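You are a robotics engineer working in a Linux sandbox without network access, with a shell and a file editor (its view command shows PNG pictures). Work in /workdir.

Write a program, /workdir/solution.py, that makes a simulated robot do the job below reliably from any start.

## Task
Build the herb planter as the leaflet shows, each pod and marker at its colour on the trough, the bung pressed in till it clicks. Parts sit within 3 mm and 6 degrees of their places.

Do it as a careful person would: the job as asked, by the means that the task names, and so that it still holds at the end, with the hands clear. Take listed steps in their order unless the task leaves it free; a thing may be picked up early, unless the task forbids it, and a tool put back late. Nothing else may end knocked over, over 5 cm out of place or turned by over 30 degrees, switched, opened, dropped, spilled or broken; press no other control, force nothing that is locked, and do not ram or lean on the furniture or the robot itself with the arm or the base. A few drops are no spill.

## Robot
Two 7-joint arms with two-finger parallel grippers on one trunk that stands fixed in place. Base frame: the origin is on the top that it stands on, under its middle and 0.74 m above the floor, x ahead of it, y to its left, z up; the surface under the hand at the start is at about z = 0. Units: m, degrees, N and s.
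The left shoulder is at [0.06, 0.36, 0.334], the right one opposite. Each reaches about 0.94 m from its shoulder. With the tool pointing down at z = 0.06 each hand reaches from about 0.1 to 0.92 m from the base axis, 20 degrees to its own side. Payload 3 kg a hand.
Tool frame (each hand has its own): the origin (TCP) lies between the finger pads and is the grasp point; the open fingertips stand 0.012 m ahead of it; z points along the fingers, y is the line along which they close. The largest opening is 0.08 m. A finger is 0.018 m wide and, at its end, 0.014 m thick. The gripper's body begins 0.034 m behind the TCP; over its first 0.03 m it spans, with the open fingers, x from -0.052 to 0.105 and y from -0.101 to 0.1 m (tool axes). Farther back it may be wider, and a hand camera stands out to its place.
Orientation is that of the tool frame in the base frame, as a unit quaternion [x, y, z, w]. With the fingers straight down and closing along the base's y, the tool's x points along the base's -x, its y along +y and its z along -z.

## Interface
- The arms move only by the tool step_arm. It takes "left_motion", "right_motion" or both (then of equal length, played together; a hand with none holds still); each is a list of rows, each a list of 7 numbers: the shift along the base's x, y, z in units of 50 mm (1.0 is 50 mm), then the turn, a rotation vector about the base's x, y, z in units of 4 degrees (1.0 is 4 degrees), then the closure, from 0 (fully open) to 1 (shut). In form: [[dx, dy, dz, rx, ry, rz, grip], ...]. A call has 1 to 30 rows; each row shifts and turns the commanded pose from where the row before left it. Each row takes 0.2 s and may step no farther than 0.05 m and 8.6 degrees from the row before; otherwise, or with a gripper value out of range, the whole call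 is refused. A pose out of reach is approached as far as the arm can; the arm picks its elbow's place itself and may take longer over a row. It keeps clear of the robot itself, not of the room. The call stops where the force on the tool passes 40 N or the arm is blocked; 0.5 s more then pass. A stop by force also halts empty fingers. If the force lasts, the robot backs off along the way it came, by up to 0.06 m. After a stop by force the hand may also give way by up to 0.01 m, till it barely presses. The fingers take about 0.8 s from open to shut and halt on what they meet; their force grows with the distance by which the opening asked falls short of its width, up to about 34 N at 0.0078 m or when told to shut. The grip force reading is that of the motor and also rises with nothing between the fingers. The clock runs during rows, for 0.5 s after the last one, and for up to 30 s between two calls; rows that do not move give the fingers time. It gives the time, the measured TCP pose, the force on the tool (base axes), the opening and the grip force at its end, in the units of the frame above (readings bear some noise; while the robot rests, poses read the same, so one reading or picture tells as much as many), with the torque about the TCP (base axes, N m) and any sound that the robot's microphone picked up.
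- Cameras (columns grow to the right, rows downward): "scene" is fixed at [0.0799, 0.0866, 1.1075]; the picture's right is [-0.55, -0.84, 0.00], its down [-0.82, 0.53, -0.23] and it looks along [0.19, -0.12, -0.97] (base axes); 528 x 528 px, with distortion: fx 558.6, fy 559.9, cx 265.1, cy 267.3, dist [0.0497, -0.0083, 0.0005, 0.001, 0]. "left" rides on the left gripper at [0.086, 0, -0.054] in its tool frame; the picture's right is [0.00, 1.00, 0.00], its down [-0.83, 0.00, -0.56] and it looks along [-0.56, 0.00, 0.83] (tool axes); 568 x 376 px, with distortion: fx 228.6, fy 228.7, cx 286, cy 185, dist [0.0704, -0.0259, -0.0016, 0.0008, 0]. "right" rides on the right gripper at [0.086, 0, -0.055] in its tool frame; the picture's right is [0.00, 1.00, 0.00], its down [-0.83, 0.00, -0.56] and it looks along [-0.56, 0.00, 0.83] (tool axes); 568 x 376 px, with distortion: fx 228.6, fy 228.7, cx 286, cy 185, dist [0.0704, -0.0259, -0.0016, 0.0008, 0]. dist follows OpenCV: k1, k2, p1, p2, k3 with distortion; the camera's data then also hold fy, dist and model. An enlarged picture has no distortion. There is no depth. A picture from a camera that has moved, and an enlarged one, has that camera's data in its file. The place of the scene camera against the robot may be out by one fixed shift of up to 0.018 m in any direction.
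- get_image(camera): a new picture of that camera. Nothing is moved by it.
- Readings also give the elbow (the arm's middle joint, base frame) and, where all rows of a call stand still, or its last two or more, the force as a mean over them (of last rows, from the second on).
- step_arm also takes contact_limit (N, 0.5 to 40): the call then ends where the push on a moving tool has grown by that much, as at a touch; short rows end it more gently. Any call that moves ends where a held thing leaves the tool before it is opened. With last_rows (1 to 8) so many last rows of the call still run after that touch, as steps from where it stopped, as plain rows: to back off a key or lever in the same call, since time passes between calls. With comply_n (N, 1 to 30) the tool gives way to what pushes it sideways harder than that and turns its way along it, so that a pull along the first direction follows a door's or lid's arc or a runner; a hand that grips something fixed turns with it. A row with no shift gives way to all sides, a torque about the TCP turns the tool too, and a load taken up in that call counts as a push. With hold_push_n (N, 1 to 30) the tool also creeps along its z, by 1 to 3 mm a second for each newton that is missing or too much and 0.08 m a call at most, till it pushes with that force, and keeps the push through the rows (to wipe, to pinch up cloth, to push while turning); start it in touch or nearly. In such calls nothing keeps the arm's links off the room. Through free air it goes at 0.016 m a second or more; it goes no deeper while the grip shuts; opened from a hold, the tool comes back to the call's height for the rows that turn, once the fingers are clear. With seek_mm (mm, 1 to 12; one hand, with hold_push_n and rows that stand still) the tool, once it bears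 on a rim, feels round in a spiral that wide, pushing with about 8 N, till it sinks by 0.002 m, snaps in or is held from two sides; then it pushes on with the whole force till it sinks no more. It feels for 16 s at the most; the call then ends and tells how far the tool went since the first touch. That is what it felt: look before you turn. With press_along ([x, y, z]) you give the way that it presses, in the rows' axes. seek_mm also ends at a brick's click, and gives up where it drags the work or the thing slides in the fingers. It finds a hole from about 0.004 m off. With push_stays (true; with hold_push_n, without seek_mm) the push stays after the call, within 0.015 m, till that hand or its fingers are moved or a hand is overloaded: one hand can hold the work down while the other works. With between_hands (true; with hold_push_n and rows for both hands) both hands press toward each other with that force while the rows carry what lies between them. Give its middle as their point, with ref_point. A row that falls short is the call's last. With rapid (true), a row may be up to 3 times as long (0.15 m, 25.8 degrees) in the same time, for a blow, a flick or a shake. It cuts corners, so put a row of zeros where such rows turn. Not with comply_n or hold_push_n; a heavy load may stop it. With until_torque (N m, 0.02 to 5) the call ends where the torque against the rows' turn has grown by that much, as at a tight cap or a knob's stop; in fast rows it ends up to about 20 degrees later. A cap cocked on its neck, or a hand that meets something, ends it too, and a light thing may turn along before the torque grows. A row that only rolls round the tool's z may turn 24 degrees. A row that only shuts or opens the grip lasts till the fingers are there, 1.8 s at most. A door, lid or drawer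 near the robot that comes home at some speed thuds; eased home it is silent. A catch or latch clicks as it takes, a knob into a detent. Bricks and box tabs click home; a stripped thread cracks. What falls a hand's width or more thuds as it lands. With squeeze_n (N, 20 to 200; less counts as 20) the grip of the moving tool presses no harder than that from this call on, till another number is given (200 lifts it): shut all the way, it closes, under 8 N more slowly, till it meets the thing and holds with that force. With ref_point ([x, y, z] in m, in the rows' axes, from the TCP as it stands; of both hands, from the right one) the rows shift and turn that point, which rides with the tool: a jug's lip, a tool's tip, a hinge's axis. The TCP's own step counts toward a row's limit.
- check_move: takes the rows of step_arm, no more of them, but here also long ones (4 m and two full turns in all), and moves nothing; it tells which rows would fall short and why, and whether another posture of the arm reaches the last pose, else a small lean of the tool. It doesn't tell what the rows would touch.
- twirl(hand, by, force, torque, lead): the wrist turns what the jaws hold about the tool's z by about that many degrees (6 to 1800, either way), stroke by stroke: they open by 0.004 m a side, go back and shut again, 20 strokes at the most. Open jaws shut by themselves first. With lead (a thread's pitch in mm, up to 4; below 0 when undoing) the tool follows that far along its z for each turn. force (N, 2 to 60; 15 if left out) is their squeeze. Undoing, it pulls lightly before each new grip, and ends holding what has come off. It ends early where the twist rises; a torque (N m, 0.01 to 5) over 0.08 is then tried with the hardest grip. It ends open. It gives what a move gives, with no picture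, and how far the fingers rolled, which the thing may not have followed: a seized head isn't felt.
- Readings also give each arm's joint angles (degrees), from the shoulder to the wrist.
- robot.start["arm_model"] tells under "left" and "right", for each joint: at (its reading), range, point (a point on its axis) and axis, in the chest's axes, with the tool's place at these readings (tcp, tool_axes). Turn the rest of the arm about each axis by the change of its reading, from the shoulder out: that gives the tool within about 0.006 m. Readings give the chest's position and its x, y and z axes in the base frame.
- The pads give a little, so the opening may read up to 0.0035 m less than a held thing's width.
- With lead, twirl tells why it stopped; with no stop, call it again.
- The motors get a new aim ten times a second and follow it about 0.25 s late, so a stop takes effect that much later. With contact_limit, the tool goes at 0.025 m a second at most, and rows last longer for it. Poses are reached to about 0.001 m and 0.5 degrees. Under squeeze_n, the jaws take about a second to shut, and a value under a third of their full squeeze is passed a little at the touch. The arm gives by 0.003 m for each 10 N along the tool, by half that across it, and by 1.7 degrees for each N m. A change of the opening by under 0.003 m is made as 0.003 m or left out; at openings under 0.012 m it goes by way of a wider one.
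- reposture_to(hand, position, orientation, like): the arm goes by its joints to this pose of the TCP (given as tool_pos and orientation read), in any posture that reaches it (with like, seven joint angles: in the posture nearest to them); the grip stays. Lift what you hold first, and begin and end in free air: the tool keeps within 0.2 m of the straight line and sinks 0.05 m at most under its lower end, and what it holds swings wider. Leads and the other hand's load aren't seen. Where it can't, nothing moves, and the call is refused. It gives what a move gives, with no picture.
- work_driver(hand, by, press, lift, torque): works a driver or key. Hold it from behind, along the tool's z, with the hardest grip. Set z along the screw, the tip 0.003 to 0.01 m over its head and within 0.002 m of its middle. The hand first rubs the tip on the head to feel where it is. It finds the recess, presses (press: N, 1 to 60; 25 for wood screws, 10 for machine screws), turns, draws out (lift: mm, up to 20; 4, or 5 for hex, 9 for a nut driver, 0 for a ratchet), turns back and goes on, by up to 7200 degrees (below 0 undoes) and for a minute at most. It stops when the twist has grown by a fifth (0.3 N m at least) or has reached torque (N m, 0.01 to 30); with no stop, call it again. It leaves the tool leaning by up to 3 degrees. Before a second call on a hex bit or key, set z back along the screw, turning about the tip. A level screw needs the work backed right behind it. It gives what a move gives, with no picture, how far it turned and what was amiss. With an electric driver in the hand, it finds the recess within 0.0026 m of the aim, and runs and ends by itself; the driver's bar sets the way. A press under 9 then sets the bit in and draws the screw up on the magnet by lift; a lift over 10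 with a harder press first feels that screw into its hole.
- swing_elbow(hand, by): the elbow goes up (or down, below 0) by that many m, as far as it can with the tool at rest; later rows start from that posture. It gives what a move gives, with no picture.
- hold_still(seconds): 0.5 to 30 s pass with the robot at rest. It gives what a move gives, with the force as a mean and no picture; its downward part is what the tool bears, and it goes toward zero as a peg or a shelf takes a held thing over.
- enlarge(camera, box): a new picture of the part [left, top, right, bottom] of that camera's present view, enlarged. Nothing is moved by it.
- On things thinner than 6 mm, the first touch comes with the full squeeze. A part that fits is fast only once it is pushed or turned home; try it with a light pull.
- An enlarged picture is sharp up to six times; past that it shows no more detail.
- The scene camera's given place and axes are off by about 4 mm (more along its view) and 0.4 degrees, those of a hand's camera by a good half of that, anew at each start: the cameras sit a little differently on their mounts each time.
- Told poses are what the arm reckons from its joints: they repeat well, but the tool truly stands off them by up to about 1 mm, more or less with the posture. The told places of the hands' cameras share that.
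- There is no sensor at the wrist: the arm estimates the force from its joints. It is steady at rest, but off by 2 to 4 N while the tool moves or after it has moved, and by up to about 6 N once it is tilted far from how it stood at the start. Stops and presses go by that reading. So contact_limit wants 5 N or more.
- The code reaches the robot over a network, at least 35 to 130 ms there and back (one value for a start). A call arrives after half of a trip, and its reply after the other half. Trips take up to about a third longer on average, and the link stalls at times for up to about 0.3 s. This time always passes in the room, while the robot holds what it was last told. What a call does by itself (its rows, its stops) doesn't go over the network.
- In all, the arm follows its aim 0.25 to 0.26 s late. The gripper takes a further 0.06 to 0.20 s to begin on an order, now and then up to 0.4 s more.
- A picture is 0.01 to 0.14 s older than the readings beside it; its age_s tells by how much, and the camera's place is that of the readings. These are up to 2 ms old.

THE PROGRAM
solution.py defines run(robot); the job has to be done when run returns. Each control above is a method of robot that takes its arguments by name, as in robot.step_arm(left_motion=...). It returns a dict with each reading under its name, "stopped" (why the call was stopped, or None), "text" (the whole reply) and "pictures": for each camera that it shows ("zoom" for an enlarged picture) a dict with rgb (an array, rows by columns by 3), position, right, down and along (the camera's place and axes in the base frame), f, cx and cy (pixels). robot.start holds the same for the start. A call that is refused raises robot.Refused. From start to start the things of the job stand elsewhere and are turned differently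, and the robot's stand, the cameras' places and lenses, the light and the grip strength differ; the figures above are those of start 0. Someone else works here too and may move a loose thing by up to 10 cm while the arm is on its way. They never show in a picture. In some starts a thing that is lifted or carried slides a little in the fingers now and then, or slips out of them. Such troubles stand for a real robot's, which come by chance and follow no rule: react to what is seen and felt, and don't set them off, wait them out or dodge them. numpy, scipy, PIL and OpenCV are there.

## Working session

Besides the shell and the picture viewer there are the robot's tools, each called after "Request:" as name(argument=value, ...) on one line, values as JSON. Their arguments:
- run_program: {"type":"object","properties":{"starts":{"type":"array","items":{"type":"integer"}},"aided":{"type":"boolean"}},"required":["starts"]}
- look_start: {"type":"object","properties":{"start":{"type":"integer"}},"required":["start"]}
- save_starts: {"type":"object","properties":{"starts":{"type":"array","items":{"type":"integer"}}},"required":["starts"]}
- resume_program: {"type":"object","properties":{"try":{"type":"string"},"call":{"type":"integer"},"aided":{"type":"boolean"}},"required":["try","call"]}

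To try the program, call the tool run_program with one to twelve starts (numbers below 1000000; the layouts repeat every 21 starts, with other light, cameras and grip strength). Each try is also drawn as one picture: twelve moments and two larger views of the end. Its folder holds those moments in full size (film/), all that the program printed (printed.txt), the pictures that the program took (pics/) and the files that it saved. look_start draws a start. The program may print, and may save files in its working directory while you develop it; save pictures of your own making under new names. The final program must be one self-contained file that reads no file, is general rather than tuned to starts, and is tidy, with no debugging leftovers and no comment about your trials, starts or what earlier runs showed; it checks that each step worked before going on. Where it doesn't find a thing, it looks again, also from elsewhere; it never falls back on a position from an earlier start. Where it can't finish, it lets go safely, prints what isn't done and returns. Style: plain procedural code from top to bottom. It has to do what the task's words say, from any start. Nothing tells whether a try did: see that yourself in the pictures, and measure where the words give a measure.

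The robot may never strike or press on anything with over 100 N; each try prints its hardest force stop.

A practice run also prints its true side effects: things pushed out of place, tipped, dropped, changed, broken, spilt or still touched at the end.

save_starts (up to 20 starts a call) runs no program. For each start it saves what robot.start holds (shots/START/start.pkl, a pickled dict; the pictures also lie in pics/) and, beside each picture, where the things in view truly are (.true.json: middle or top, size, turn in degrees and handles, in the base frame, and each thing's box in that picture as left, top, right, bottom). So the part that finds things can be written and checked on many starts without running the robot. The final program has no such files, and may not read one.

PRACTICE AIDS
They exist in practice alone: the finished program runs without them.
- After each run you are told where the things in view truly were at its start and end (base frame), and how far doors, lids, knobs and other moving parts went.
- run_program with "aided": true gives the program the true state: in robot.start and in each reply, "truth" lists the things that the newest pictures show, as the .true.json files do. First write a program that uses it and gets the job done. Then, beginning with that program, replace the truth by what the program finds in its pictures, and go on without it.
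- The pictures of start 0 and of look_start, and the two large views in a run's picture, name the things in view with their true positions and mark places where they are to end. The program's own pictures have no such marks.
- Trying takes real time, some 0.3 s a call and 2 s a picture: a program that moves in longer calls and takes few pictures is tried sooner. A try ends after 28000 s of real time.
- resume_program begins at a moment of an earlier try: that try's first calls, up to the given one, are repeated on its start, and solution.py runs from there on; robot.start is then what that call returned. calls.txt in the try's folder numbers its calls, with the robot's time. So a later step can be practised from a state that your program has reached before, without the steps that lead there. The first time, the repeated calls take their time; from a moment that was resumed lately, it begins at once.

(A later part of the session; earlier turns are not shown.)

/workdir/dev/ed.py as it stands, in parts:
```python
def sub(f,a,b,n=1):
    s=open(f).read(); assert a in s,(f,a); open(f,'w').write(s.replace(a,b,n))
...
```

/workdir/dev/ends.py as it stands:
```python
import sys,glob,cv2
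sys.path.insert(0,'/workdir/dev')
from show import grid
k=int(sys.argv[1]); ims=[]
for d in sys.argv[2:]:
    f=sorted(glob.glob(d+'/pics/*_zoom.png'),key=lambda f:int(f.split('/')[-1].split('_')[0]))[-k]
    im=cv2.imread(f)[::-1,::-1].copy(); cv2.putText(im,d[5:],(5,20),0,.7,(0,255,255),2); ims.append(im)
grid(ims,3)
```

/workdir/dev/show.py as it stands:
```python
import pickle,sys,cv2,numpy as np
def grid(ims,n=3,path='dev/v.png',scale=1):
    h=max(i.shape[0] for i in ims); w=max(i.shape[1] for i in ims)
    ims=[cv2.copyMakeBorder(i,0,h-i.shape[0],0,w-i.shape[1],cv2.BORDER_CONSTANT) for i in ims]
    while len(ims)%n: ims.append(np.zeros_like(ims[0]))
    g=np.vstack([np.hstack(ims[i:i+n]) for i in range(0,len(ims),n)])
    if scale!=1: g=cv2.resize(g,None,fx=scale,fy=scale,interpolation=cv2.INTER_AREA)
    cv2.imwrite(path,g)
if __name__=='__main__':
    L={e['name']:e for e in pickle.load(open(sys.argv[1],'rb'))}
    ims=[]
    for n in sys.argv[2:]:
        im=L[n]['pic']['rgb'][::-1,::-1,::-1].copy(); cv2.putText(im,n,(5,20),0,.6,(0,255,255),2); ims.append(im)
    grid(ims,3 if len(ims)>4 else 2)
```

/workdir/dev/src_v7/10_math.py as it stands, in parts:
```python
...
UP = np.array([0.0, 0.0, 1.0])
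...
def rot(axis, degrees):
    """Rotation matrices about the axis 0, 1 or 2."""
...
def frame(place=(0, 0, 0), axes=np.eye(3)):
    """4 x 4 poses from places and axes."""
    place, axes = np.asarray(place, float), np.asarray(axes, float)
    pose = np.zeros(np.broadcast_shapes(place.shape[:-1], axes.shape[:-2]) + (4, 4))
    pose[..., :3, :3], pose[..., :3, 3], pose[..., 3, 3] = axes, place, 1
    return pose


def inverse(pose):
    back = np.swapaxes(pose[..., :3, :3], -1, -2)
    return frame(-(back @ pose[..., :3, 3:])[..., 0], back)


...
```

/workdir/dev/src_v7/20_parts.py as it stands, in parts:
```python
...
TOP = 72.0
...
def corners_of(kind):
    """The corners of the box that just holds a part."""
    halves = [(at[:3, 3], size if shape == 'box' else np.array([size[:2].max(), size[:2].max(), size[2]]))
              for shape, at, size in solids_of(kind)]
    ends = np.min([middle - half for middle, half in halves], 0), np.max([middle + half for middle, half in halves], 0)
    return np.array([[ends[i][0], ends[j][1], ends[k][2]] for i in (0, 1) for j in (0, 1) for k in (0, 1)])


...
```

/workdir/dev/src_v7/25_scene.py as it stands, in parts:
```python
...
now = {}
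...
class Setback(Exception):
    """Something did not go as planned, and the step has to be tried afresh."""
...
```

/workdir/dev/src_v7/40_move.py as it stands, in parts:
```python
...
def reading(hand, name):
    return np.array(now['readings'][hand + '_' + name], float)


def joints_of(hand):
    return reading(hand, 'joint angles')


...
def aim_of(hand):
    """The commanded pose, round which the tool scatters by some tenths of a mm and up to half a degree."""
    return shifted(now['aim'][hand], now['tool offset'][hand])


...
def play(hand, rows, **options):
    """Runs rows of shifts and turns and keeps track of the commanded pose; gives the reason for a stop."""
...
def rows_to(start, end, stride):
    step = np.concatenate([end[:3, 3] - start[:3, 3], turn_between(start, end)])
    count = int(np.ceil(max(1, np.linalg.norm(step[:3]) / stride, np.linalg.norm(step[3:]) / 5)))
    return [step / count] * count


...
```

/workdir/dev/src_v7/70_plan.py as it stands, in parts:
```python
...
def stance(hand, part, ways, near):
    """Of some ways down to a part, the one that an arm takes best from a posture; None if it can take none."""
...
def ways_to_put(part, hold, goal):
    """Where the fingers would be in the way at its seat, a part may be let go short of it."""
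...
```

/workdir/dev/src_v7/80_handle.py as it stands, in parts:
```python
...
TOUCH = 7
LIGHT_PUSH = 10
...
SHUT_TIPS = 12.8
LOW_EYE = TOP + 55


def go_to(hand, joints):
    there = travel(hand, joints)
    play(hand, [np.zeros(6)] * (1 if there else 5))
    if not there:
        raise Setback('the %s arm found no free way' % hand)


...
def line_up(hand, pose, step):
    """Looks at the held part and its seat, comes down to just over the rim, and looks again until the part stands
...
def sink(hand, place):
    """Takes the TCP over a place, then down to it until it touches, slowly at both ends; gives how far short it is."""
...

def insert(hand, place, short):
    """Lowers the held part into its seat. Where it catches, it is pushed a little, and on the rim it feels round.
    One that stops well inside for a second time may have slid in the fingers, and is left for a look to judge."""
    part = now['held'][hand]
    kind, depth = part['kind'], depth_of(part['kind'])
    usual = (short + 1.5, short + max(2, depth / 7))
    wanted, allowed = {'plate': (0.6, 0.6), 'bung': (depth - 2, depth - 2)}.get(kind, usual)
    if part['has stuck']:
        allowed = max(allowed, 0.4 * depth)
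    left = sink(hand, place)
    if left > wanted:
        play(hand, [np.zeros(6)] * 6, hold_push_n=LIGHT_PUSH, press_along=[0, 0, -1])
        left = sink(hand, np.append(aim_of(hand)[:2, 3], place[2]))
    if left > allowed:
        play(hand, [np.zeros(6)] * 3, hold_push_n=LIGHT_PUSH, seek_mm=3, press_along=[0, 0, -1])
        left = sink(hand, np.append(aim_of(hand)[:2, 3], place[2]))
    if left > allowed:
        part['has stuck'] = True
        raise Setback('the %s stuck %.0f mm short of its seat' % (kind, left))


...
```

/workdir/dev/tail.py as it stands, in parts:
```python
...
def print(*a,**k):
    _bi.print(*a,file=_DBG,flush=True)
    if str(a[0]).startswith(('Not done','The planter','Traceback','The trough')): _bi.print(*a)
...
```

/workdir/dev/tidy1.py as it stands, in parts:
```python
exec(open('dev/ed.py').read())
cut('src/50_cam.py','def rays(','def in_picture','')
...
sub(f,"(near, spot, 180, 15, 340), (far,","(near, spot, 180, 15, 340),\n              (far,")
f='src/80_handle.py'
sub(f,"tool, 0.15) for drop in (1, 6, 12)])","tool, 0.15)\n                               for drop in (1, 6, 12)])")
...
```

```bash
cd /workdir; python3 - <<'E'
exec(open('dev/ed.py').read())
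f='src/80_handle.py'
sub(f,"""LOW_EYE = TOP + 55
""","""LOW_EYE = TOP + 55

# The plate's way in: how far its lowest corner is from its place along, across and up, and the plate's two tilts.
PLATE_WAY = [(2.5, 2.5, 10, 2, 7), (2.5, 2.5, 3, 2, 7), (-1.2, 2.5, 3, 2, 7), (-1.2, 2.5, 3, 0, 7),
             (-0.5, -1.4, 3, 0, 7), (-0.5, -1.4, 3, 0, 0), (-0.3, -0.5, 3, 0, 0)]
""")
sub(f,'''def insert(hand, place, short):''','''def tuck_in(hand, pose):
    """Gets the plate, which has hardly any play, past the rim: a corner dips in first, then an end and a side are
    slid to their walls and laid level. Gives the TCP's place for the plate's seat."""
    in_hand = now['held'][hand]['in hand']
    sides = np.sign([inverse(in_hand)[0, 3], inverse(in_hand)[1, 0], 1])
    corner, tools = corners_of('plate')[-1] * sides * [1, 1, 0], [aim_of(hand)]
    for along, across, up, pitch, roll in PLATE_WAY:
        tipped = frame(corner + sides * [-along, -across, up], rot(1, sides[0] * pitch) @ rot(0, -sides[1] * roll))
        tools.append(pose @ tipped @ frame(-corner) @ inverse(in_hand))
    rows = [row for one, two in zip(tools, tools[1:]) for row in rows_to(one, two, 1)]
    if play(hand, rows + [np.zeros(6)], contact_limit=2 * TOUCH):
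        raise Setback('the plate has caught on the rim')
    return tools[-1][:3, 3] - PLATE_WAY[-1][2] * UP


def insert(hand, place, short):''')
E
cat > dev/exp_plate.py <<'E'

# ======== experiment: repeated plate insertions
class _Done(Exception): pass
_put=put
_N=20
def put(hand, goal):
    part, step = now['held'][hand], goal['step']
    rng=np.random.default_rng(5)
    holds = [{'tool': inverse(part['in hand']), 'width': part['width']}]
    chosen = stance(hand, part, ways_to_put(part, holds[0], goal), joints_of(hand))
    go_to(hand, chosen['joints'])
    rel=inverse(now['trough'])@chosen['pose']
    for k in range(_N):
        try:
            pose = line_up(hand, now['trough']@rel, step)
            err=rng.normal(0,[0.4,0.4,0.15])*(k%2)
            pose=pose@frame([err[0],err[1],0],rot(2,err[2]))
            t0=now['trough']
            place=tuck_in(hand,pose)
            F=reading(hand,'contact_force')
            left=sink(hand,place)
            print('EXP',k,'err',err,'F',F,'left %.1f'%left)
        except Setback as s:
            print('EXP',k,'SETBACK',s)
        play(hand,[[0,0,2,0,0,0]]*8+[np.zeros(6)])
        play(hand,[[0,0,5,0,0,0]]*4+[np.zeros(6)]*2)
    raise _Done()
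E
dev/build.sh dev/tail.py dev/exp_plate.py
```

```text
2450 lines
```

Request:
run_program(starts=[110,46])

```text
start 110: the program ran to its end; ended at 496 s after 262 calls; force stops 0; side effects: hp plate is still touched; picture: runs/041_start110/film.png
truly, at the start (base frame, m): herb planter trough middle [0.353, -0.109, 0.041], turned -87.0 degrees; pot plate middle [0.216, -0.12, 0.018], turned -110.0 degrees; pot basket middle [0.313, -0.334, 0.038], turned -165.0 degrees; seedling dome middle [0.219, -0.514, 0.032], turned -12.0 degrees; basil pod middle [0.323, 0.115, 0.042], turned -87.0 degrees; basil marker middle [0.285, 0.178, 0.034], turned -87.0 degrees; pot basket middle [0.272, -0.423, 0.038], turned -75.0 degrees; seedling dome middle [0.377, -0.486, 0.037], turned 52.0 degrees; thyme pod middle [0.398, 0.119, 0.042], turned -87.0 degrees; thyme marker middle [0.34, 0.181, 0.034], turned -87.0 degrees; pot basket middle [0.468, -0.322, 0.038], turned 89.0 degrees; seedling dome middle [0.486, -0.422, 0.037], turned 34.0 degrees; chives pod middle [0.226, 0.081, 0.042], turned -70.0 degrees; chives marker middle [0.23, 0.176, 0.034], turned -87.0 degrees; gauge tube middle [0.242, 0.241, 0.052], turned -87.0 degrees; level float middle [0.307, 0.245, 0.06], turned -87.0 degrees
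truly, at the end (base frame, m): herb planter trough middle [0.339, -0.114, 0.041], turned -92.0 degrees; pot plate middle [0.346, -0.114, 0.108], turned -91.0 degrees; pot basket middle [0.313, -0.334, 0.038], turned -165.0 degrees; seedling dome middle [0.218, -0.514, 0.032], turned -12.0 degrees; basil pod middle [0.323, 0.115, 0.042], turned -87.0 degrees; pot basket middle [0.271, -0.423, 0.038], turned -75.0 degrees; seedling dome middle [0.377, -0.486, 0.037], turned 52.0 degrees; pot basket middle [0.467, -0.322, 0.038], turned 89.0 degrees; seedling dome middle [0.486, -0.423, 0.037], turned 34.0 degrees; chives pod middle [0.226, 0.081, 0.042], turned -70.0 degrees; chives marker middle [0.23, 0.175, 0.034], turned -87.0 degrees; gauge tube middle [0.242, 0.241, 0.052], turned -87.0 degrees; level float middle [0.307, 0.244, 0.06], turned -87.0 degrees; grow light bar middle [0.469, -0.103, 0.057], turned -87.0 degrees; filler bung middle [0.234, -0.272, 0.021], turned -10.0 degrees; planter parts board middle [0.355, -0.109, 0.025], turned -87.0 degrees
Traceback (most recent call last):
  File "solution.py", line 2412, in run
    try: _run(robot)
         ~~~~^^^^^^^
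  File "solution.py", line 2337, in run
    finish(build(steps_for(herbs)) if herbs else steps_for(HERBS))
           ~~~~~^^^^^^^^^^^^^^^^^^
  File "solution.py", line 2307, in build
    attempt(try_step, left[0])
    ~~~~~~~^^^^^^^^^^^^^^^^^^^
  File "solution.py", line 2165, in attempt
    return action(*arguments)
  File "solution.py", line 2358, in g
    r=f(*a,**k)
  File "solution.py", line 2291, in try_step
    bring_part(step)
    ~~~~~~~~~~^^^^^^
  File "solution.py", line 2281, in bring_part
    move_part(plan)
    ~~~~~~~~~^^^^^^
  File "solution.py", line 2266, in move_part
    attempt(put, hand, seat_goal(part, step) if step else plan['goal'])
    ~~~~~~~^^^^^^^^^^^^^^^^^^^^^^^^^^^^^^^^^^^^^^^^^^^^^^^^^^^^^^^^^^^^
  File "solution.py", line 2165, in attempt
    return action(*arguments)
  File "solution.py", line 2450, in put
    raise _Done()
<run_path>._Done
Traceback (most recent call last):
  File "solution.py", line 2412, in run
    try: _run(robot)
         ~~~~^^^^^^^
  File "solution.py", line 2337, in run
    finish(build(steps_for(herbs)) if herbs else steps_for(HERBS))
           ~~~~~^^^^^^^^^^^^^^^^^^
  File "solution.py", line 2307, in build
    attempt(try_step, left[0])
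    ~~~~~~~^^^^^^^^^^^^^^^^^^^
  File "solution.py", line 2165, in attempt
    return action(*arguments)
  File "solution.py", line 2358, in g
    r=f(*a,**k)
  File "solution.py", line 2291, in try_step
    bring_part(step)
    ~~~~~~~~~~^^^^^^
  File "solution.py", line 2281, in bring_part
    move_part(plan)
    ~~~~~~~~~^^^^^^
  File "solution.py", line 2266, in move_part
    attempt(put, hand, seat_goal(part, step) if step else plan['goal'])
    ~~~~~~~^^^^^^^^^^^^^^^^^^^^^^^^^^^^^^^^^^^^^^^^^^^^^^^^^^^^^^^^^^^^
  File "solution.py", line 2165, in attempt
    return action(*arguments)
  File "solution.py", line 2450, in put
    raise _Done()
<run_path>._Done

start 46: the program ran to its end; ended at 484 s after 244 calls; force stops 0; side effects: hp plate is still touched; picture: runs/041_start46/film.png
truly, at the start (base frame, m): herb planter trough middle [0.308, -0.08, 0.041], turned -90.0 degrees; pot plate middle [0.194, -0.08, 0.018], turned -90.0 degrees; pot basket middle [0.22, -0.325, 0.038], turned -173.0 degrees; seedling dome middle [0.161, -0.44, 0.037], turned 2.0 degrees; basil pod middle [0.29, 0.145, 0.042], turned -90.0 degrees; basil marker middle [0.255, 0.21, 0.034], turned -90.0 degrees; pot basket middle [0.307, -0.315, 0.038], turned -90.0 degrees; seedling dome middle [0.269, -0.481, 0.034], turned -12.0 degrees; thyme pod middle [0.441, 0.188, 0.042], turned 0.0 degrees; thyme marker middle [0.31, 0.21, 0.034], turned -90.0 degrees; pot basket middle [0.383, -0.302, 0.038], turned -65.0 degrees; seedling dome middle [0.446, -0.415, 0.037], turned 79.0 degrees; chives pod middle [0.197, 0.086, 0.042], turned 35.0 degrees; chives marker middle [0.2, 0.21, 0.034], turned -90.0 degrees; gauge tube middle [0.215, 0.275, 0.052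], turned -90.0 degrees; level float middle [0.28, 0.275, 0.06], turned -90.0 degrees
truly, at the end (base frame, m): herb planter trough middle [0.293, -0.085, 0.041], turned -95.0 degrees; pot plate middle [0.301, -0.086, 0.108], turned -94.0 degrees; pot basket middle [0.22, -0.325, 0.038], turned -173.0 degrees; seedling dome middle [0.161, -0.44, 0.037], turned 2.0 degrees; basil pod middle [0.29, 0.145, 0.042], turned -90.0 degrees; basil marker middle [0.255, 0.21, 0.034], turned -90.0 degrees; pot basket middle [0.307, -0.315, 0.038], turned -90.0 degrees; seedling dome middle [0.269, -0.482, 0.034], turned -12.0 degrees; thyme pod middle [0.441, 0.188, 0.042], turned 0.0 degrees; thyme marker middle [0.31, 0.21, 0.034], turned -90.0 degrees; pot basket middle [0.383, -0.302, 0.038], turned -65.0 degrees; seedling dome middle [0.446, -0.415, 0.037], turned 79.0 degrees; chives pod middle [0.197, 0.086, 0.042], turned 35.0 degrees; gauge tube middle [0.215, 0.275, 0.052], turned -90.0 degrees; level float middle [0.28, 0.275, 0.06], turned -90.0 degrees; lamp post middle [0.38, 0.21, 0.095], turned -90.0 degrees
Traceback (most recent call last):
  File "solution.py", line 2412, in run
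    try: _run(robot)
         ~~~~^^^^^^^
  File "solution.py", line 2337, in run
    finish(build(steps_for(herbs)) if herbs else steps_for(HERBS))
           ~~~~~^^^^^^^^^^^^^^^^^^
  File "solution.py", line 2307, in build
    attempt(try_step, left[0])
    ~~~~~~~^^^^^^^^^^^^^^^^^^^
  File "solution.py", line 2165, in attempt
    return action(*arguments)
  File "solution.py", line 2358, in g
    r=f(*a,**k)
  File "solution.py", line 2291, in try_step
    bring_part(step)
    ~~~~~~~~~~^^^^^^
  File "solution.py", line 2281, in bring_part
    move_part(plan)
    ~~~~~~~~~^^^^^^
  File "solution.py", line 2266, in move_part
    attempt(put, hand, seat_goal(part, step) if step else plan['goal'])
    ~~~~~~~^^^^^^^^^^^^^^^^^^^^^^^^^^^^^^^^^^^^^^^^^^^^^^^^^^^^^^^^^^^^
  File "solution.py", line 2165, in attempt
    return action(*arguments)
  File "solution.py", line 2450, in put
    raise _Done()
<run_path>._Done
Traceback (most recent call last):
  File "solution.py", line 2412, in run
    try: _run(robot)
         ~~~~^^^^^^^
  File "solution.py", line 2337, in run
    finish(build(steps_for(herbs)) if herbs else steps_for(HERBS))
           ~~~~~^^^^^^^^^^^^^^^^^^
  File "solution.py", line 2307, in build
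    attempt(try_step, left[0])
    ~~~~~~~^^^^^^^^^^^^^^^^^^^
  File "solution.py", line 2165, in attempt
    return action(*arguments)
  File "solution.py", line 2358, in g
    r=f(*a,**k)
  File "solution.py", line 2291, in try_step
    bring_part(step)
    ~~~~~~~~~~^^^^^^
  File "solution.py", line 2281, in bring_part
    move_part(plan)
    ~~~~~~~~~^^^^^^
  File "solution.py", line 2266, in move_part
    attempt(put, hand, seat_goal(part, step) if step else plan['goal'])
    ~~~~~~~^^^^^^^^^^^^^^^^^^^^^^^^^^^^^^^^^^^^^^^^^^^^^^^^^^^^^^^^^^^^
  File "solution.py", line 2165, in attempt
    return action(*arguments)
  File "solution.py", line 2450, in put
    raise _Done()
<run_path>._Done
```

```bash
cd /workdir; for s in 110 46; do grep -E "EXP" runs/041_start$s/debug.txt | cut -c1-130; done; awk '/== plate/{p=1} p' runs/041_start110/debug.txt | head -48 | cut -c1-170
```

```text
EXP 0 err [-0. -0. -0.] F [0.8 0.9 1.1] left -0.3
EXP 1 err [0.17 0.45 0.02] F [1.6 1.6 1.3] left -0.2
EXP 2 err [-0. -0.  0.] F [0.6 1.6 0.2] left -0.5
EXP 3 err [ 0.65  0.11 -0.18] F [0.3 0.4 0.1] left -0.4
EXP 4 err [-0.  0.  0.] F [ 1.5  2.2 -0.3] left -0.3
EXP 5 err [-0.69 -0.03 -0.17] F [0.8 1.1 0.9] left -0.5
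EXP 6 err [-0. -0. -0.] F [-0.1  0.5  0.2] left -0.3
EXP 7 err [ 0.22 -0.03 -0.09] F [1.5 1.8 1.8] left -0.6
EXP 8 err [ 0.  0. -0.] F [1.3 0.6 0. ] left -0.1
EXP 9 err [-0.1  -0.39 -0.03] F [ 1.4 -0.2  0.7] left -0.5
EXP 10 err [-0.  0. -0.] F [ 1.2  1.  -0.1] left -0.3
EXP 11 err [-0.12 -0.42 -0.06] F [-0.6  0.   0. ] left -0.2
EXP 12 err [-0. -0.  0.] F [ 1.3  1.6 -0.6] left -0.4
EXP 13 err [-0.44  0.47  0.11] F [0.9 1.1 1.7] left -0.5
EXP 14 err [-0.  0. -0.] F [-1.1  0.1  0.3] left -0.5
EXP 15 err [ 0.01  0.02 -0.3 ] F [1.1 1.2 0.5] left -0.3
EXP 16 err [-0. -0.  0.] F [0.1 1.4 0.4] left -0.4
EXP 17 err [-0.47  0.3  -0.16] F [-0.8  1.   0.6] left -0.6
EXP 18 err [-0. -0.  0.] F [0.1 0.3 0.3] left -0.6
EXP 19 err [0.23 0.97 0.1 ] F [ 2.  -0.9  0.2] left -0.3
EXP 0 err [-0. -0. -0.] F [ 0.1  0.9 -0.9] left -0.4
EXP 1 err [0.17 0.45 0.02] F [ 1.5  2.2 -1.4] left -0.3
EXP 2 err [-0. -0.  0.] F [0.2 2.4 0.4] left -0.5
EXP 3 err [ 0.65  0.11 -0.18] F [0.3 0.7 0.3] left -0.2
EXP 4 err [-0.  0.  0.] F [-0.2  1.3  0.2] left -0.4
EXP 5 err [-0.69 -0.03 -0.17] F [ 0.4  0.5 -1.1] left -0.5
EXP 6 err [-0. -0. -0.] F [ 1.4  0.  -0.4] left -0.3
EXP 7 err [ 0.22 -0.03 -0.09] F [-0.9  0.9 -0.6] left -0.4
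EXP 8 err [ 0.  0. -0.] F [ 0.5  0.4 -0.7] left -0.4
EXP 9 err [-0.1  -0.39 -0.03] F [ 3.6  2.  -0.5] left -0.1
EXP 10 err [-0.  0. -0.] F [ 2.2  0.6 -1.2] left -0.4
EXP 11 err [-0.12 -0.42 -0.06] F [1.4 0.2 0.3] left -0.1
EXP 12 err [-0. -0.  0.] F [ 1.6  1.7 -0.3] left -0.4
EXP 13 err [-0.44  0.47  0.11] F [0.2 1.1 0.4] left -0.5
EXP 14 err [-0.  0. -0.] F [ 0.1  0.5 -1. ] left -0.4
EXP 15 err [ 0.01  0.02 -0.3 ] F [ 0.1  2.1 -0.3] left -0.3
EXP 16 err [-0. -0.  0.] F [ 0.1  1.4 -1.4] left -0.4
EXP 17 err [-0.47  0.3  -0.16] F [ 1.7 -0.4 -0.7] left -0.3
EXP 18 err [-0. -0.  0.] F [ 0.5  2.1 -0.3] left -0.5
EXP 19 err [0.23 0.97 0.1 ] F [ 0.2  0.5 -0.7] left -0.4
[  44  16] == plate: left cost 9 lean 0 yaw 160 at [ 215. -118.   11.    0.   70.]  (0s)
[  86  17]    refit 0.72 (was 0.62) [ 1.29 -1.02  0.11] tilt 0.0 free 0.72/0.2
[  91  18]    refit 0.71 (was 0.62) [ 0.06 -0.03  0.22] tilt 0.1 free 0.71/0.3
[  99  18]    held 23.1 [ 0.01 -0.21  0.17 -0.05 -0.05 -0.  ]
[ 101  20]    in hand 0.63 bottom [-0.93  0.45  0.08] top [-0.88  0.5   0.08] turn [ 0.19 -0.21  0.27] 
[ 101  20]    trough 0.58 [ 0.55  0.77  0.12 -0.02]
[ 105  22]    in hand 0.64 bottom [ 0.33 -0.02 -0.23] top [ 0.24 -0.06 -0.23] turn [-0.13  0.35 -0.16] 
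[ 105  22]    trough 0.62 [-0.04  0.18  0.47 -0.01]
[ 108  24]    in hand 0.61 bottom [-0.06 -0.02  0.03] top [-0.07 -0.02  0.03] turn [-0.01  0.05 -0.01] 
[ 108  24]    trough 0.64 [-0.2  -0.08 -0.31  0.01]
[ 118  24]    sink left -0.3 F [-1.   0.8  2.5] off [-0.36 -0.2 ] at [ 0.5   7.3  65.69] open 23.1
EXP 0 err [-0. -0. -0.] F [0.8 0.9 1.1] left -0.3
[ 122  26]    in hand 0.62 bottom [-0.23 -0.03  0.14] top [-0.18 -0.02  0.14] turn [ 0.05 -0.21  0.09] 
[ 122  26]    trough 0.58 [ 0.36 -0.56 -0.27 -0.21]
[ 126  28]    in hand 0.66 bottom [ 0.36  0.04 -0.22] top [ 0.26  0.02 -0.22] turn [-0.06  0.38 -0.08] 
[ 126  28]    trough 0.60 [-0.05 -0.11  0.04 -0.02]
[ 136  28]    sink left -0.2 F [-0.3 -0.1  2.9] off [ 0.37 -0.03] at [ 0.24  7.44 65.64] open 23.1
EXP 1 err [0.17 0.45 0.02] F [1.6 1.6 1.3] left -0.2
[ 141  30]    in hand 0.63 bottom [-0.37  0.01  0.01] top [-0.31 -0.01  0.01] turn [-0.07 -0.25  0.16] 
[ 141  30]    trough 0.57 [ 0.14 -0.86  0.1  -0.25]
[ 144  32]    in hand 0.67 bottom [ 0.36 -0.07 -0.17] top [ 0.28 -0.09 -0.17] turn [-0.09  0.33 -0.13] 
[ 144  32]    trough 0.59 [-0.02  0.08 -0.03 -0.  ]
[ 147  34]    in hand 0.60 bottom [0.01 0.07 0.04] top [0.01 0.08 0.04] turn [ 0.02  0.01 -0.02] 
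[ 147  34]    trough 0.58 [ 0.09  0.04  0.11 -0.01]
[ 157  34]    sink left -0.5 F [-0.7  0.4  2.3] off [-0.16 -0.53] at [ 0.85  7.39 65.44] open 23.1
EXP 2 err [-0. -0.  0.] F [0.6 1.6 0.2] left -0.5
[ 161  36]    in hand 0.63 bottom [-0.42 -0.01  0.06] top [-0.3   0.    0.06] turn [ 0.04 -0.47  0.12] 
[ 161  36]    trough 0.57 [ 0.31 -0.91  0.04 -0.22]
[ 165  38]    in hand 0.60 bottom [ 0.41  0.04 -0.09] top [ 0.3   0.02 -0.09] turn [-0.07  0.44 -0.1 ] 
[ 165  38]    trough 0.59 [ 0.18  0.16 -0.02 -0.02]
[ 175  38]    sink left -0.4 F [-0.7 -0.4  1.7] off [-0.    0.02] at [-0.33  7.48 65.48] open 23.1
EXP 3 err [ 0.65  0.11 -0.18] F [0.3 0.4 0.1] left -0.4
[ 180  40]    in hand 0.60 bottom [-0.33  0.04  0.02] top [-0.25  0.01  0.02] turn [-0.13 -0.3   0.09] 
[ 180  40]    trough 0.57 [-0.05 -0.73 -0.17 -0.25]
[ 183  42]    in hand 0.67 bottom [ 0.28  0.05 -0.21] top [ 0.21  0.02 -0.21] turn [-0.09  0.27 -0.13] 
[ 183  42]    trough 0.61 [-0.07  0.18  0.19  0.01]
[ 186  44]    in hand 0.63 bottom [ 0.04 -0.01  0.05] top [ 0.   -0.01  0.05] turn [ 0.02  0.15 -0.  ] 
[ 186  44]    trough 0.59 [ 0.25 -0.26 -0.08 -0.02]
[ 196  44]    sink left -0.3 F [-0.6  2.7  3.5] off [-0.25 -0.23] at [ 0.58  7.31 65.52] open 23.1
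EXP 4 err [-0.  0.  0.] F [ 1.5  2.2 -0.3] left -0.3
[ 201  46]    in hand 0.61 bottom [-0.29 -0.09  0.05] top [-0.19 -0.11  0.05] turn [-0.07 -0.37  0.21] 
[ 201  46]    trough 0.57 [-0.02 -0.59  0.06 -0.22]
[ 204  48]    in hand 0.61 bottom [ 0.28  0.09 -0.16] top [ 0.2   0.05 -0.16] turn [-0.15  0.3  -0.19] 
[ 204  48]    trough 0.59 [0.15 0.26 0.08 0.  ]
[ 214  48]    sink left -0.5 F [ 0.5 -0.9  2.6] off [0.3  0.28] at [ 0.75  7.88 65.41] open 23.1
EXP 5 err [-0.69 -0.03 -0.17] F [0.8 1.1 0.9] left -0.5
[ 219  50]    in hand 0.61 bottom [-0.3  -0.03 -0.1 ] top [-0.18 -0.02 -0.1 ] turn [ 0.02 -0.43  0.09] 
[ 219  50]    trough 0.58 [ 0.25 -0.79 -0.32 -0.17]
```

```bash
cd /workdir; for f in runs/*/debug.txt; do awk -v f=$f '/== /{k=$0} /passed its limit/{match($0,/limit at [0-9]+/); n=substr($0,RSTART+9,RLENGTH-9)+0; if(n>42){match(k,/== [a-z ]+/); print f, n, substr(k,RSTART,RLENGTH), "| prev:", substr(prev,1,70)}} {prev=$0}' $f; done; ls runs/*/debug.txt | wc -l; python3 dev/ends.py 1 runs/036_*
```

```text
runs/030_start19/debug.txt 55 == yellow marker | prev: [ 584 118]    sink left 14.7 F [ 0.3 -1.5 -0.6] off [0. 0.] at [ 65.95
runs/031_start16/debug.txt 76 == bung | prev: [ 661 115]    push moved [ 0.2  0.1 -4. ] F [-7.1 10.2 30. ]
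runs/031_start2/debug.txt 48 == bung | prev: [ 931 147]    push moved [ 0.   0.2 -4.4] F [-6.2  8.  30.7]
runs/031_start7/debug.txt 45 == bung | prev: [ 641 119]    push moved [ 0.3  0.2 -4.2] F [-5.6 11.4 30.6]
runs/033_start30/debug.txt 443 == plate | prev: [ 147  30]    refit 0.67 (was 0.60) [-0.11 -0.1   0.04] tilt 1.5 free 
65
```

View /workdir/dev/v.png

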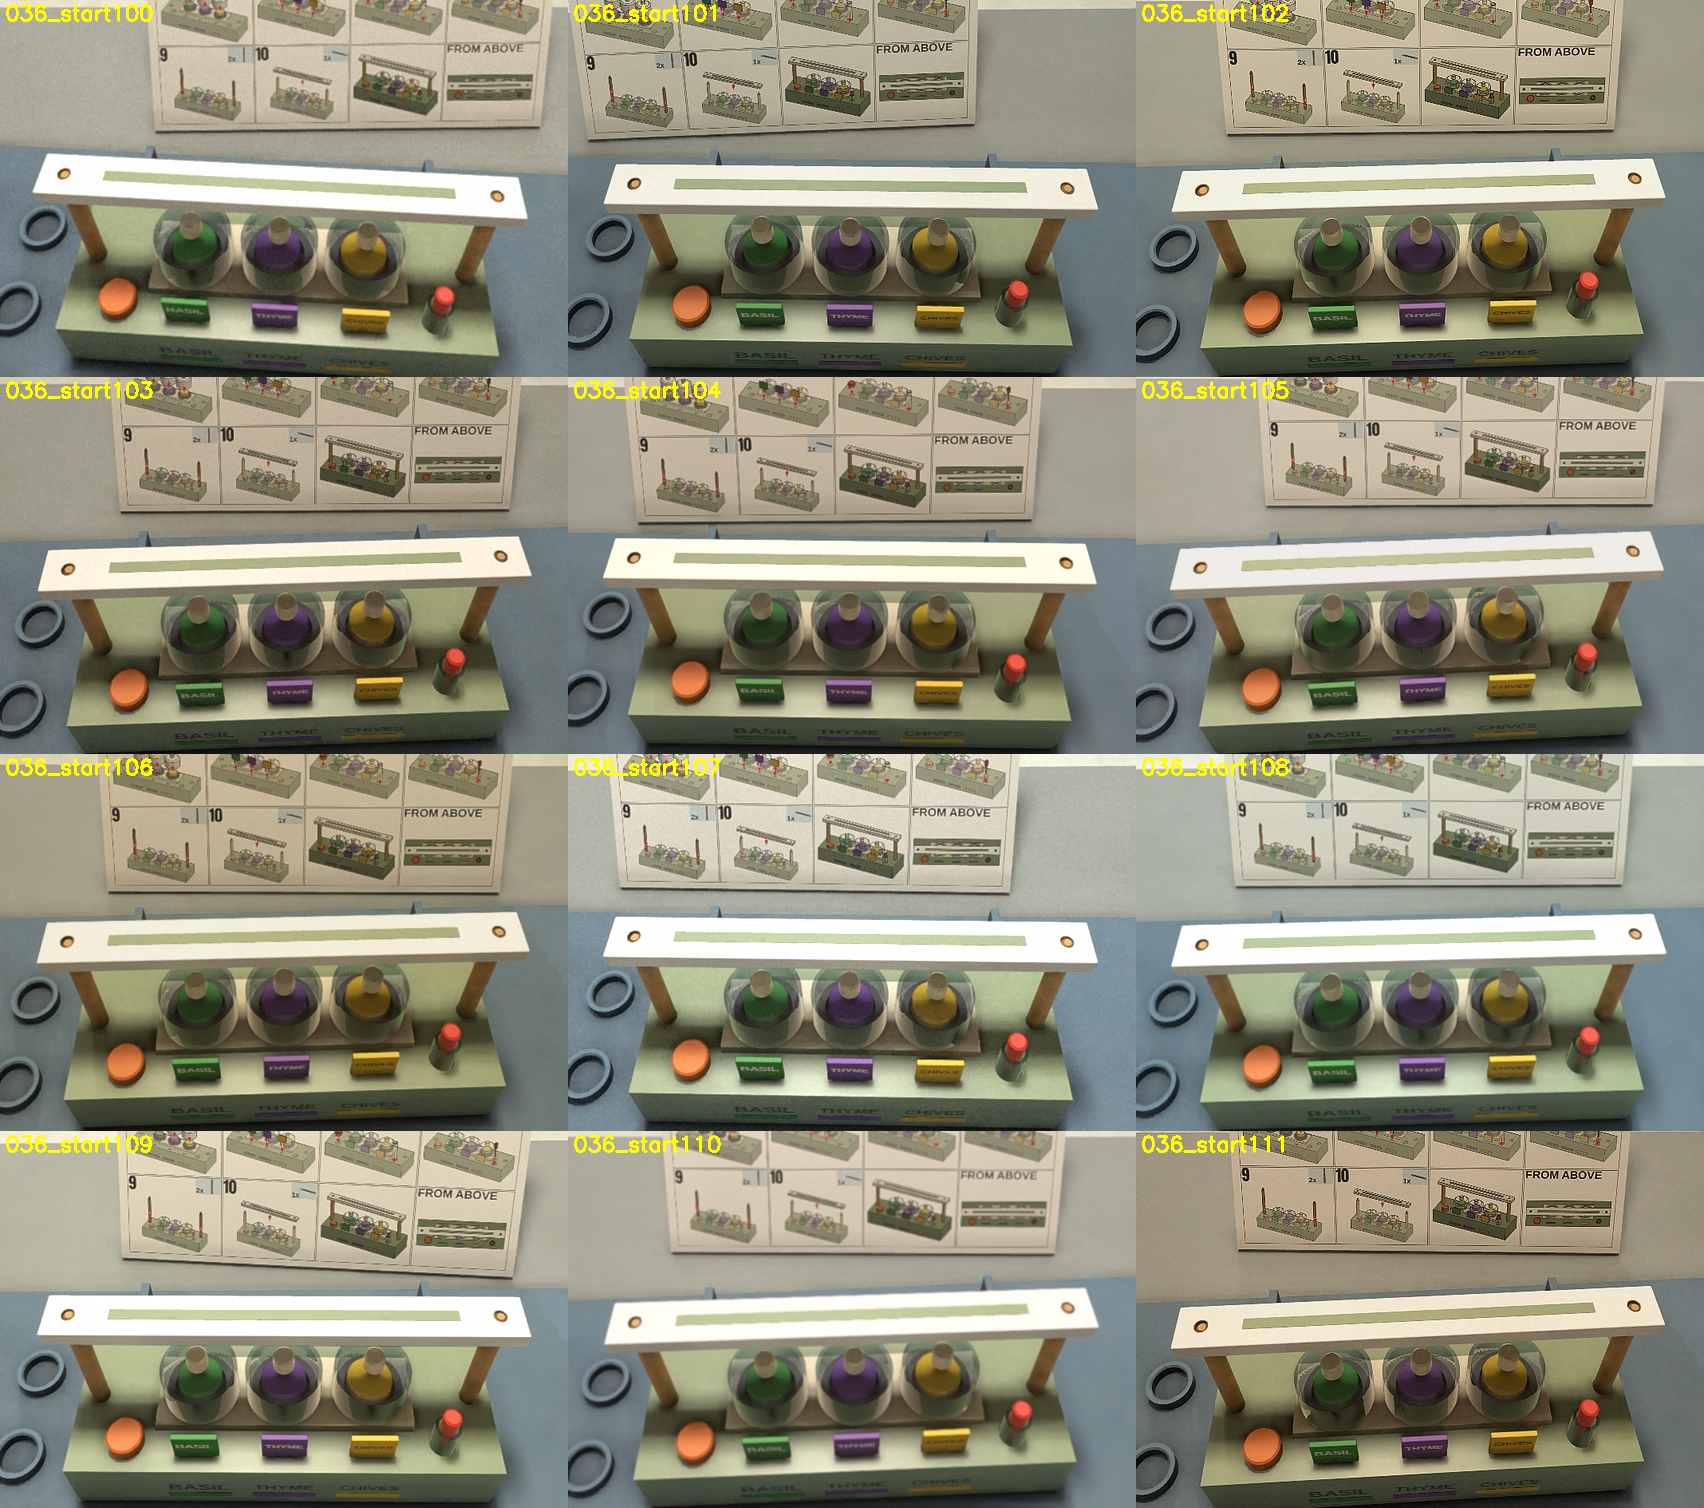

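```bash
cd /workdir; for r in 031_start16 030_start19; do grep -n -B8 -A5 -E "passed its limit at (76|55)" runs/$r/debug.txt | cut -c1-170; echo; done; grep -h -E "passed its limit" runs/03[345]*/debug.txt | grep -oE "at [0-9]+ N" | sort | uniq -c
```

```text
173-[ 639 115]    sink left 6.3 F [0.7 0.2 1.3] off [0.24 0.05] at [-121.07  -29.77   70.26] open 26.6
174-[ 641 115]    push moved [-0.1  0.1 -1. ] F [-0.9  2.3  8.8]
175-[ 642 115]      stopped: stopped in row 6 (left hand): touch 
176-[ 642 115]    sink left 3.8 F [ 1.4 -0.1  1.2] off [ 0.  -0.1] at [-121.1   -29.83   67.76] open 26.6
177-[ 658 115]      stopped: stopped in row 15 (left hand): touch 
178-[ 658 115]    sink left 3.4 F [0.5 1.2 0.4] off [-0.24  0.09] at  open 0.0
179-[ 661 115]      stopped: None {'heard': 'snap'}
180-[ 661 115]    push moved [ 0.2  0.1 -4. ] F [-7.1 10.2 30. ]
181:[ 662 115]      stopped: stopped in row 2 (left hand): the force on the tool passed its limit at 76 N (the readings are from after the stop) 
182-[ 662 115] == tube: left cost 19 lean 15 yaw 151 at [280. 215.  10.   0. 151.]  (2s)
183-[ 669 116]    refit 0.53 (was 0.48) [ 1.54 -0.13  0.09] tilt 0.0 free 0.53/0.4
184-[ 673 117]    refit 0.60 (was 0.48) [ 0.02  0.   -0.24] tilt 0.0 free 0.60/0.4
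185-[ 681 117]      stopped: stopped in row 8 (left hand): the held thing left the tool 
186-Setback: the tube has slipped out of the fingers.

163-[ 576 116]    trough 0.70 [-0.36  0.28  0.26 -0.05]
164-[ 578 118]    in hand 0.63 bottom [-0.   -0.01  0.  ] top [-0.01 -0.   -0.  ] turn [ 0.03  0.01 -0.04]
165-[ 578 118]    trough 0.73 [-0.09  0.17  0.08  0.  ]
166-[ 581 118]      stopped: stopped in row 10 (right hand): touch 
167-[ 581 118]    sink left 14.9 F [ 0.6 -1.2 -0.4] off [0.17 0.15] at [ 65.85 -38.8   70.87] open 34.0
168-[ 583 118]    push moved [ 0.  -0.1 -0.1] F [-1.  -3.4  8.8]
169-[ 584 118]      stopped: stopped in row 3 (right hand): touch 
170-[ 584 118]    sink left 14.7 F [ 0.3 -1.5 -0.6] off [0. 0.] at [ 65.95 -38.88  70.67] open 34.0
171:[ 592 118]      stopped: stopped in row 3 (right hand): the force on the tool passed its limit at 55 N (the readings are from after the stop) {'the right tool went si
172-[ 592 118]    push moved [ -0.3  -0.4 -22.4] F [2.  0.2 1.3]
173-[ 594 118]    sink left -7.7 F [ 1.4 -0.8  0.3] off [0.1 0. ] at [ 66.5  -37.69  48.33] open 34.0
174-[ 598 119]    trough 0.68 [ 0.38 -0.25  0.   -0.02]
175-[ 598 119]    confirm 0.77 [ 0.37 -0.31 -0.7   0.25 -0.14  0.23] 
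176-[ 598 119] == bung: left cost 13 lean 0 yaw 48 at [ 218. -294.    9.    0.   93.]  (1s)

      2 at 40 N
      1 at 443 N
```

```bash
cd /workdir; python3 - <<'E'
exec(open('dev/ed.py').read())
f='src/80_handle.py'
sub(f,'''    """Lowers the held part into its seat. Where it catches, it is pushed a little, and on the rim it feels round.
    One that stops well inside for a second time may have slid in the fingers, and is left for a look to judge."""''',
'''    """Lowers the held part into its seat. Where it catches, it is pushed a little and, unless it is the plate, which
    would jam, it feels round. One that stops well inside for a second time may have slid in the fingers, and is left
    for a look to judge."""''')
sub(f,'''    if left > allowed:
        play(hand, [np.zeros(6)] * 3, hold_push_n=LIGHT_PUSH, seek_mm=3''','''    if left > allowed and kind != 'plate':
        play(hand, [np.zeros(6)] * 3, hold_push_n=LIGHT_PUSH, seek_mm=3''')
sub(f,'''        insert(hand, place, short)
''','''        insert(hand, tuck_in(hand, pose) if kind == 'plate' else place, short)
''')
E
sed -n '/^def tuck_in/,/^def let_go/p' src/80_handle.py; sed -n '/^def put/,/^def carry_to_spot/p' src/80_handle.py; sed -n '/^def seat_goal/,/^def /p' src/70_plan.py; grep -n "spare" src/*.py | cut -c1-170; dev/build.sh; python3 dev/lint.py; dev/build.sh dev/tail.py
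```

```text
def tuck_in(hand, pose):
    """Gets the plate, which has hardly any play, past the rim: a corner dips in first, then an end and a side are
    slid to their walls and laid level. Gives the TCP's place for the plate's seat."""
    in_hand = now['held'][hand]['in hand']
    sides = np.sign([inverse(in_hand)[0, 3], inverse(in_hand)[1, 0], 1])
    corner, tools = corners_of('plate')[-1] * sides * [1, 1, 0], [aim_of(hand)]
    for along, across, up, pitch, roll in PLATE_WAY:
        tipped = frame(corner + sides * [-along, -across, up], rot(1, sides[0] * pitch) @ rot(0, -sides[1] * roll))
        tools.append(pose @ tipped @ frame(-corner) @ inverse(in_hand))
    rows = [row for one, two in zip(tools, tools[1:]) for row in rows_to(one, two, 1)]
    if play(hand, rows + [np.zeros(6)], contact_limit=2 * TOUCH):
        raise Setback('the plate has caught on the rim')
    return tools[-1][:3, 3] - PLATE_WAY[-1][2] * UP


def insert(hand, place, short):
    """Lowers the held part into its seat. Where it catches, it is pushed a little and, unless it is the plate, which
    would jam, it feels round. One that stops well inside for a second time may have slid in the fingers, and is left
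    for a look to judge."""
    part = now['held'][hand]
    kind, depth = part['kind'], depth_of(part['kind'])
    usual = (short + 1.5, short + max(2, depth / 7))
    wanted, allowed = {'plate': (0.6, 0.6), 'bung': (depth - 2, depth - 2)}.get(kind, usual)
    if part['has stuck']:
        allowed = max(allowed, 0.4 * depth)
    left = sink(hand, place)
    if left > wanted:
        play(hand, [np.zeros(6)] * 6, hold_push_n=LIGHT_PUSH, press_along=[0, 0, -1])
        left = sink(hand, np.append(aim_of(hand)[:2, 3], place[2]))
    if left > allowed and kind != 'plate':
        play(hand, [np.zeros(6)] * 3, hold_push_n=LIGHT_PUSH, seek_mm=3, press_along=[0, 0, -1])
        left = sink(hand, np.append(aim_of(hand)[:2, 3], place[2]))
    if left > allowed:
        part['has stuck'] = True
        raise Setback('the %s stuck %.0f mm short of its seat' % (kind, left))


def let_go(hand):
def put(hand, goal):
    """Carries the held part over its goal, lines it up, lowers it until it sits, and lets go."""
    part, step = now['held'][hand], goal['step']
    kind = part['kind']
    holds = [{'tool': inverse(part['in hand']), 'width': part['width']}]
    if np.abs(carry(part['hold']['tool'] @ part['in hand'], corners_of(kind)) - corners_of(kind)).max() < 3:
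        holds.append(part['hold'])
    stances = (stance(hand, part, ways_to_put(part, hold, goal), joints_of(hand)) for hold in holds)
    chosen = next(filter(None, stances), None)
    if chosen is None:
        raise Setback('the %s cannot be put there as it is held' % kind)
    go_to(hand, chosen['joints'])
    short = chosen['pose'][2, 3] - seat_pose(step)[2, 3] if step else 0
    pose = line_up(hand, shifted(chosen['pose'], -short * UP), step)
    place = pose[:3, 3] - tool_of(hand)[:3, :3] @ part['in hand'][:3, 3]
    now['heard'], part['bound for'] = '', step
    if step:
        insert(hand, tuck_in(hand, pose) if kind == 'plate' else place, short)
    else:
        sink(hand, place)
    let_go(hand)
    part['shifts'] += 1
    if step:
        part.update(pose=levelled(kind, pose), seat=None if step['spare'] else step, checked=False)


def carry_to_spot(hand):
def seat_goal(part, step):
    """A part's seat on the trough as a goal. Flat parts keep the way they face, where they can, unless the seat is
    only a spare one."""
    kind, around = part['kind'], np.radians(np.arange(0, 360, 30))
    watch = np.stack([14 * np.cos(around), 14 * np.sin(around), np.full(12, depth_of(kind) + 2)], 1)
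    any_way = is_round(kind) or step['spare']
    poses = seat_pose(step) @ frame(axes=rot(2, np.arange(0, 360, 15 if any_way else 180)))
    costs = 6.0 * (poses[:, :3, 0] @ part['pose'][:3, 0] < -0.5) * (not any_way) + EASY * step['spare']
    return {'step': step, 'poses': poses, 'costs': costs, 'watch': watch}


def free_spots(part, count):
src/50_cam.py:37:def close_up(hand, points, spare=8):
src/50_cam.py:38:    """A picture that just takes in these points, with some mm to spare."""
src/50_cam.py:47:    extent = high - low + 2 * spare * lens['f'] / max(np.median(local[:, 2]), 60)
src/70_plan.py:179:    only a spare one."""
src/70_plan.py:182:    any_way = is_round(kind) or step['spare']
src/70_plan.py:184:    costs = 6.0 * (poses[:, :3, 0] @ part['pose'][:3, 0] < -0.5) * (not any_way) + EASY * step['spare']
src/70_plan.py:240:        return [seat_goal(part, {'kind': part['kind'], 'place': place, 'spare': True}) for place in POST_PLACES]
src/80_handle.py:263:        part.update(pose=levelled(kind, pose), seat=None if step['spare'] else step, checked=False)
src/90_run.py:17:    return [{'kind': kind, 'place': place, 'spare': False, 'goes': 0} for kind, place in steps]
2338 lines
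unused function run
['s pose with its middle over a spot and its lowest point at the spot', 'joint angles', 'orientation', 'left the tool', 'has slipped out of the fingers', 'measured', 'down', 'along', 'position', 'zoom', 'tinge', 'cholesky', 's pose together with how each hand', 's pose in the part', 'the trough is nowhere to be seen', 'is not where it was', 'the trough was not where it had been', 's place for the plate', 'the plate has caught on the rim', 'has been set down as it was held', 'snap', 'click', 'the bung cannot be reached', 'the bung has not clicked home', 'does not show at its seat', 'cannot be taken as it seems to lie', 'does not go home']
over120 0 over130 0 (120, 1738)
2424 lines
```

```bash
cd /workdir; sed -n 233,250p src/70_plan.py; cat dev/sum.sh
```

```text
    return {'step': None, 'poses': np.reshape(poses, (-1, 4, 4)), 'costs': np.array(costs),
            'watch': middle_of(kind)[None]}


def resting_goals(part, tilt):
    """Where a part can be left for a while at a tilt. A marker stands only in a hole; those of the posts are free."""
    if family(part['kind']) == 'marker' and not tilt:
        return [seat_goal(part, {'kind': part['kind'], 'place': place, 'spare': True}) for place in POST_PLACES]
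    return [spot_goal(part, tilt)]


def plan_to_spot(part):
    """A move after which a part lies better: nearer to upright, or in a roomier place. The more often it has been
    shifted, the less another move is worth that leaves its tilt as it is."""
    kind, tilt_now = part['kind'], tilt_of(part['pose'])
    goals = [(tilt, goal) for tilt in RESTS[family(kind)] if tilt < tilt_now + 12 for goal in resting_goals(part, tilt)]
    plans = [(tilt, plan_move(part, goal)) for tilt, goal in goals]
    if is_round(kind) and not any(plan for _, plan in plans):
#!/bin/bash
# anomalies of runs
for d in "$@"; do f=$d/debug.txt; [ -f $f ] || f=$d/printed.txt; echo "--- $d"; grep -E "Setback|SLID|examine|STAGE|NO PLAN|search|found|regain|set down|glide|reposture|push moved|OFF|limit|left the tool|thud|Error|out of reach|LOST|Not done" $f | grep -v "push moved .* 30\.\|F .* 29\.\|F .* 30\." | cut -c1-${W:-170}; done
```

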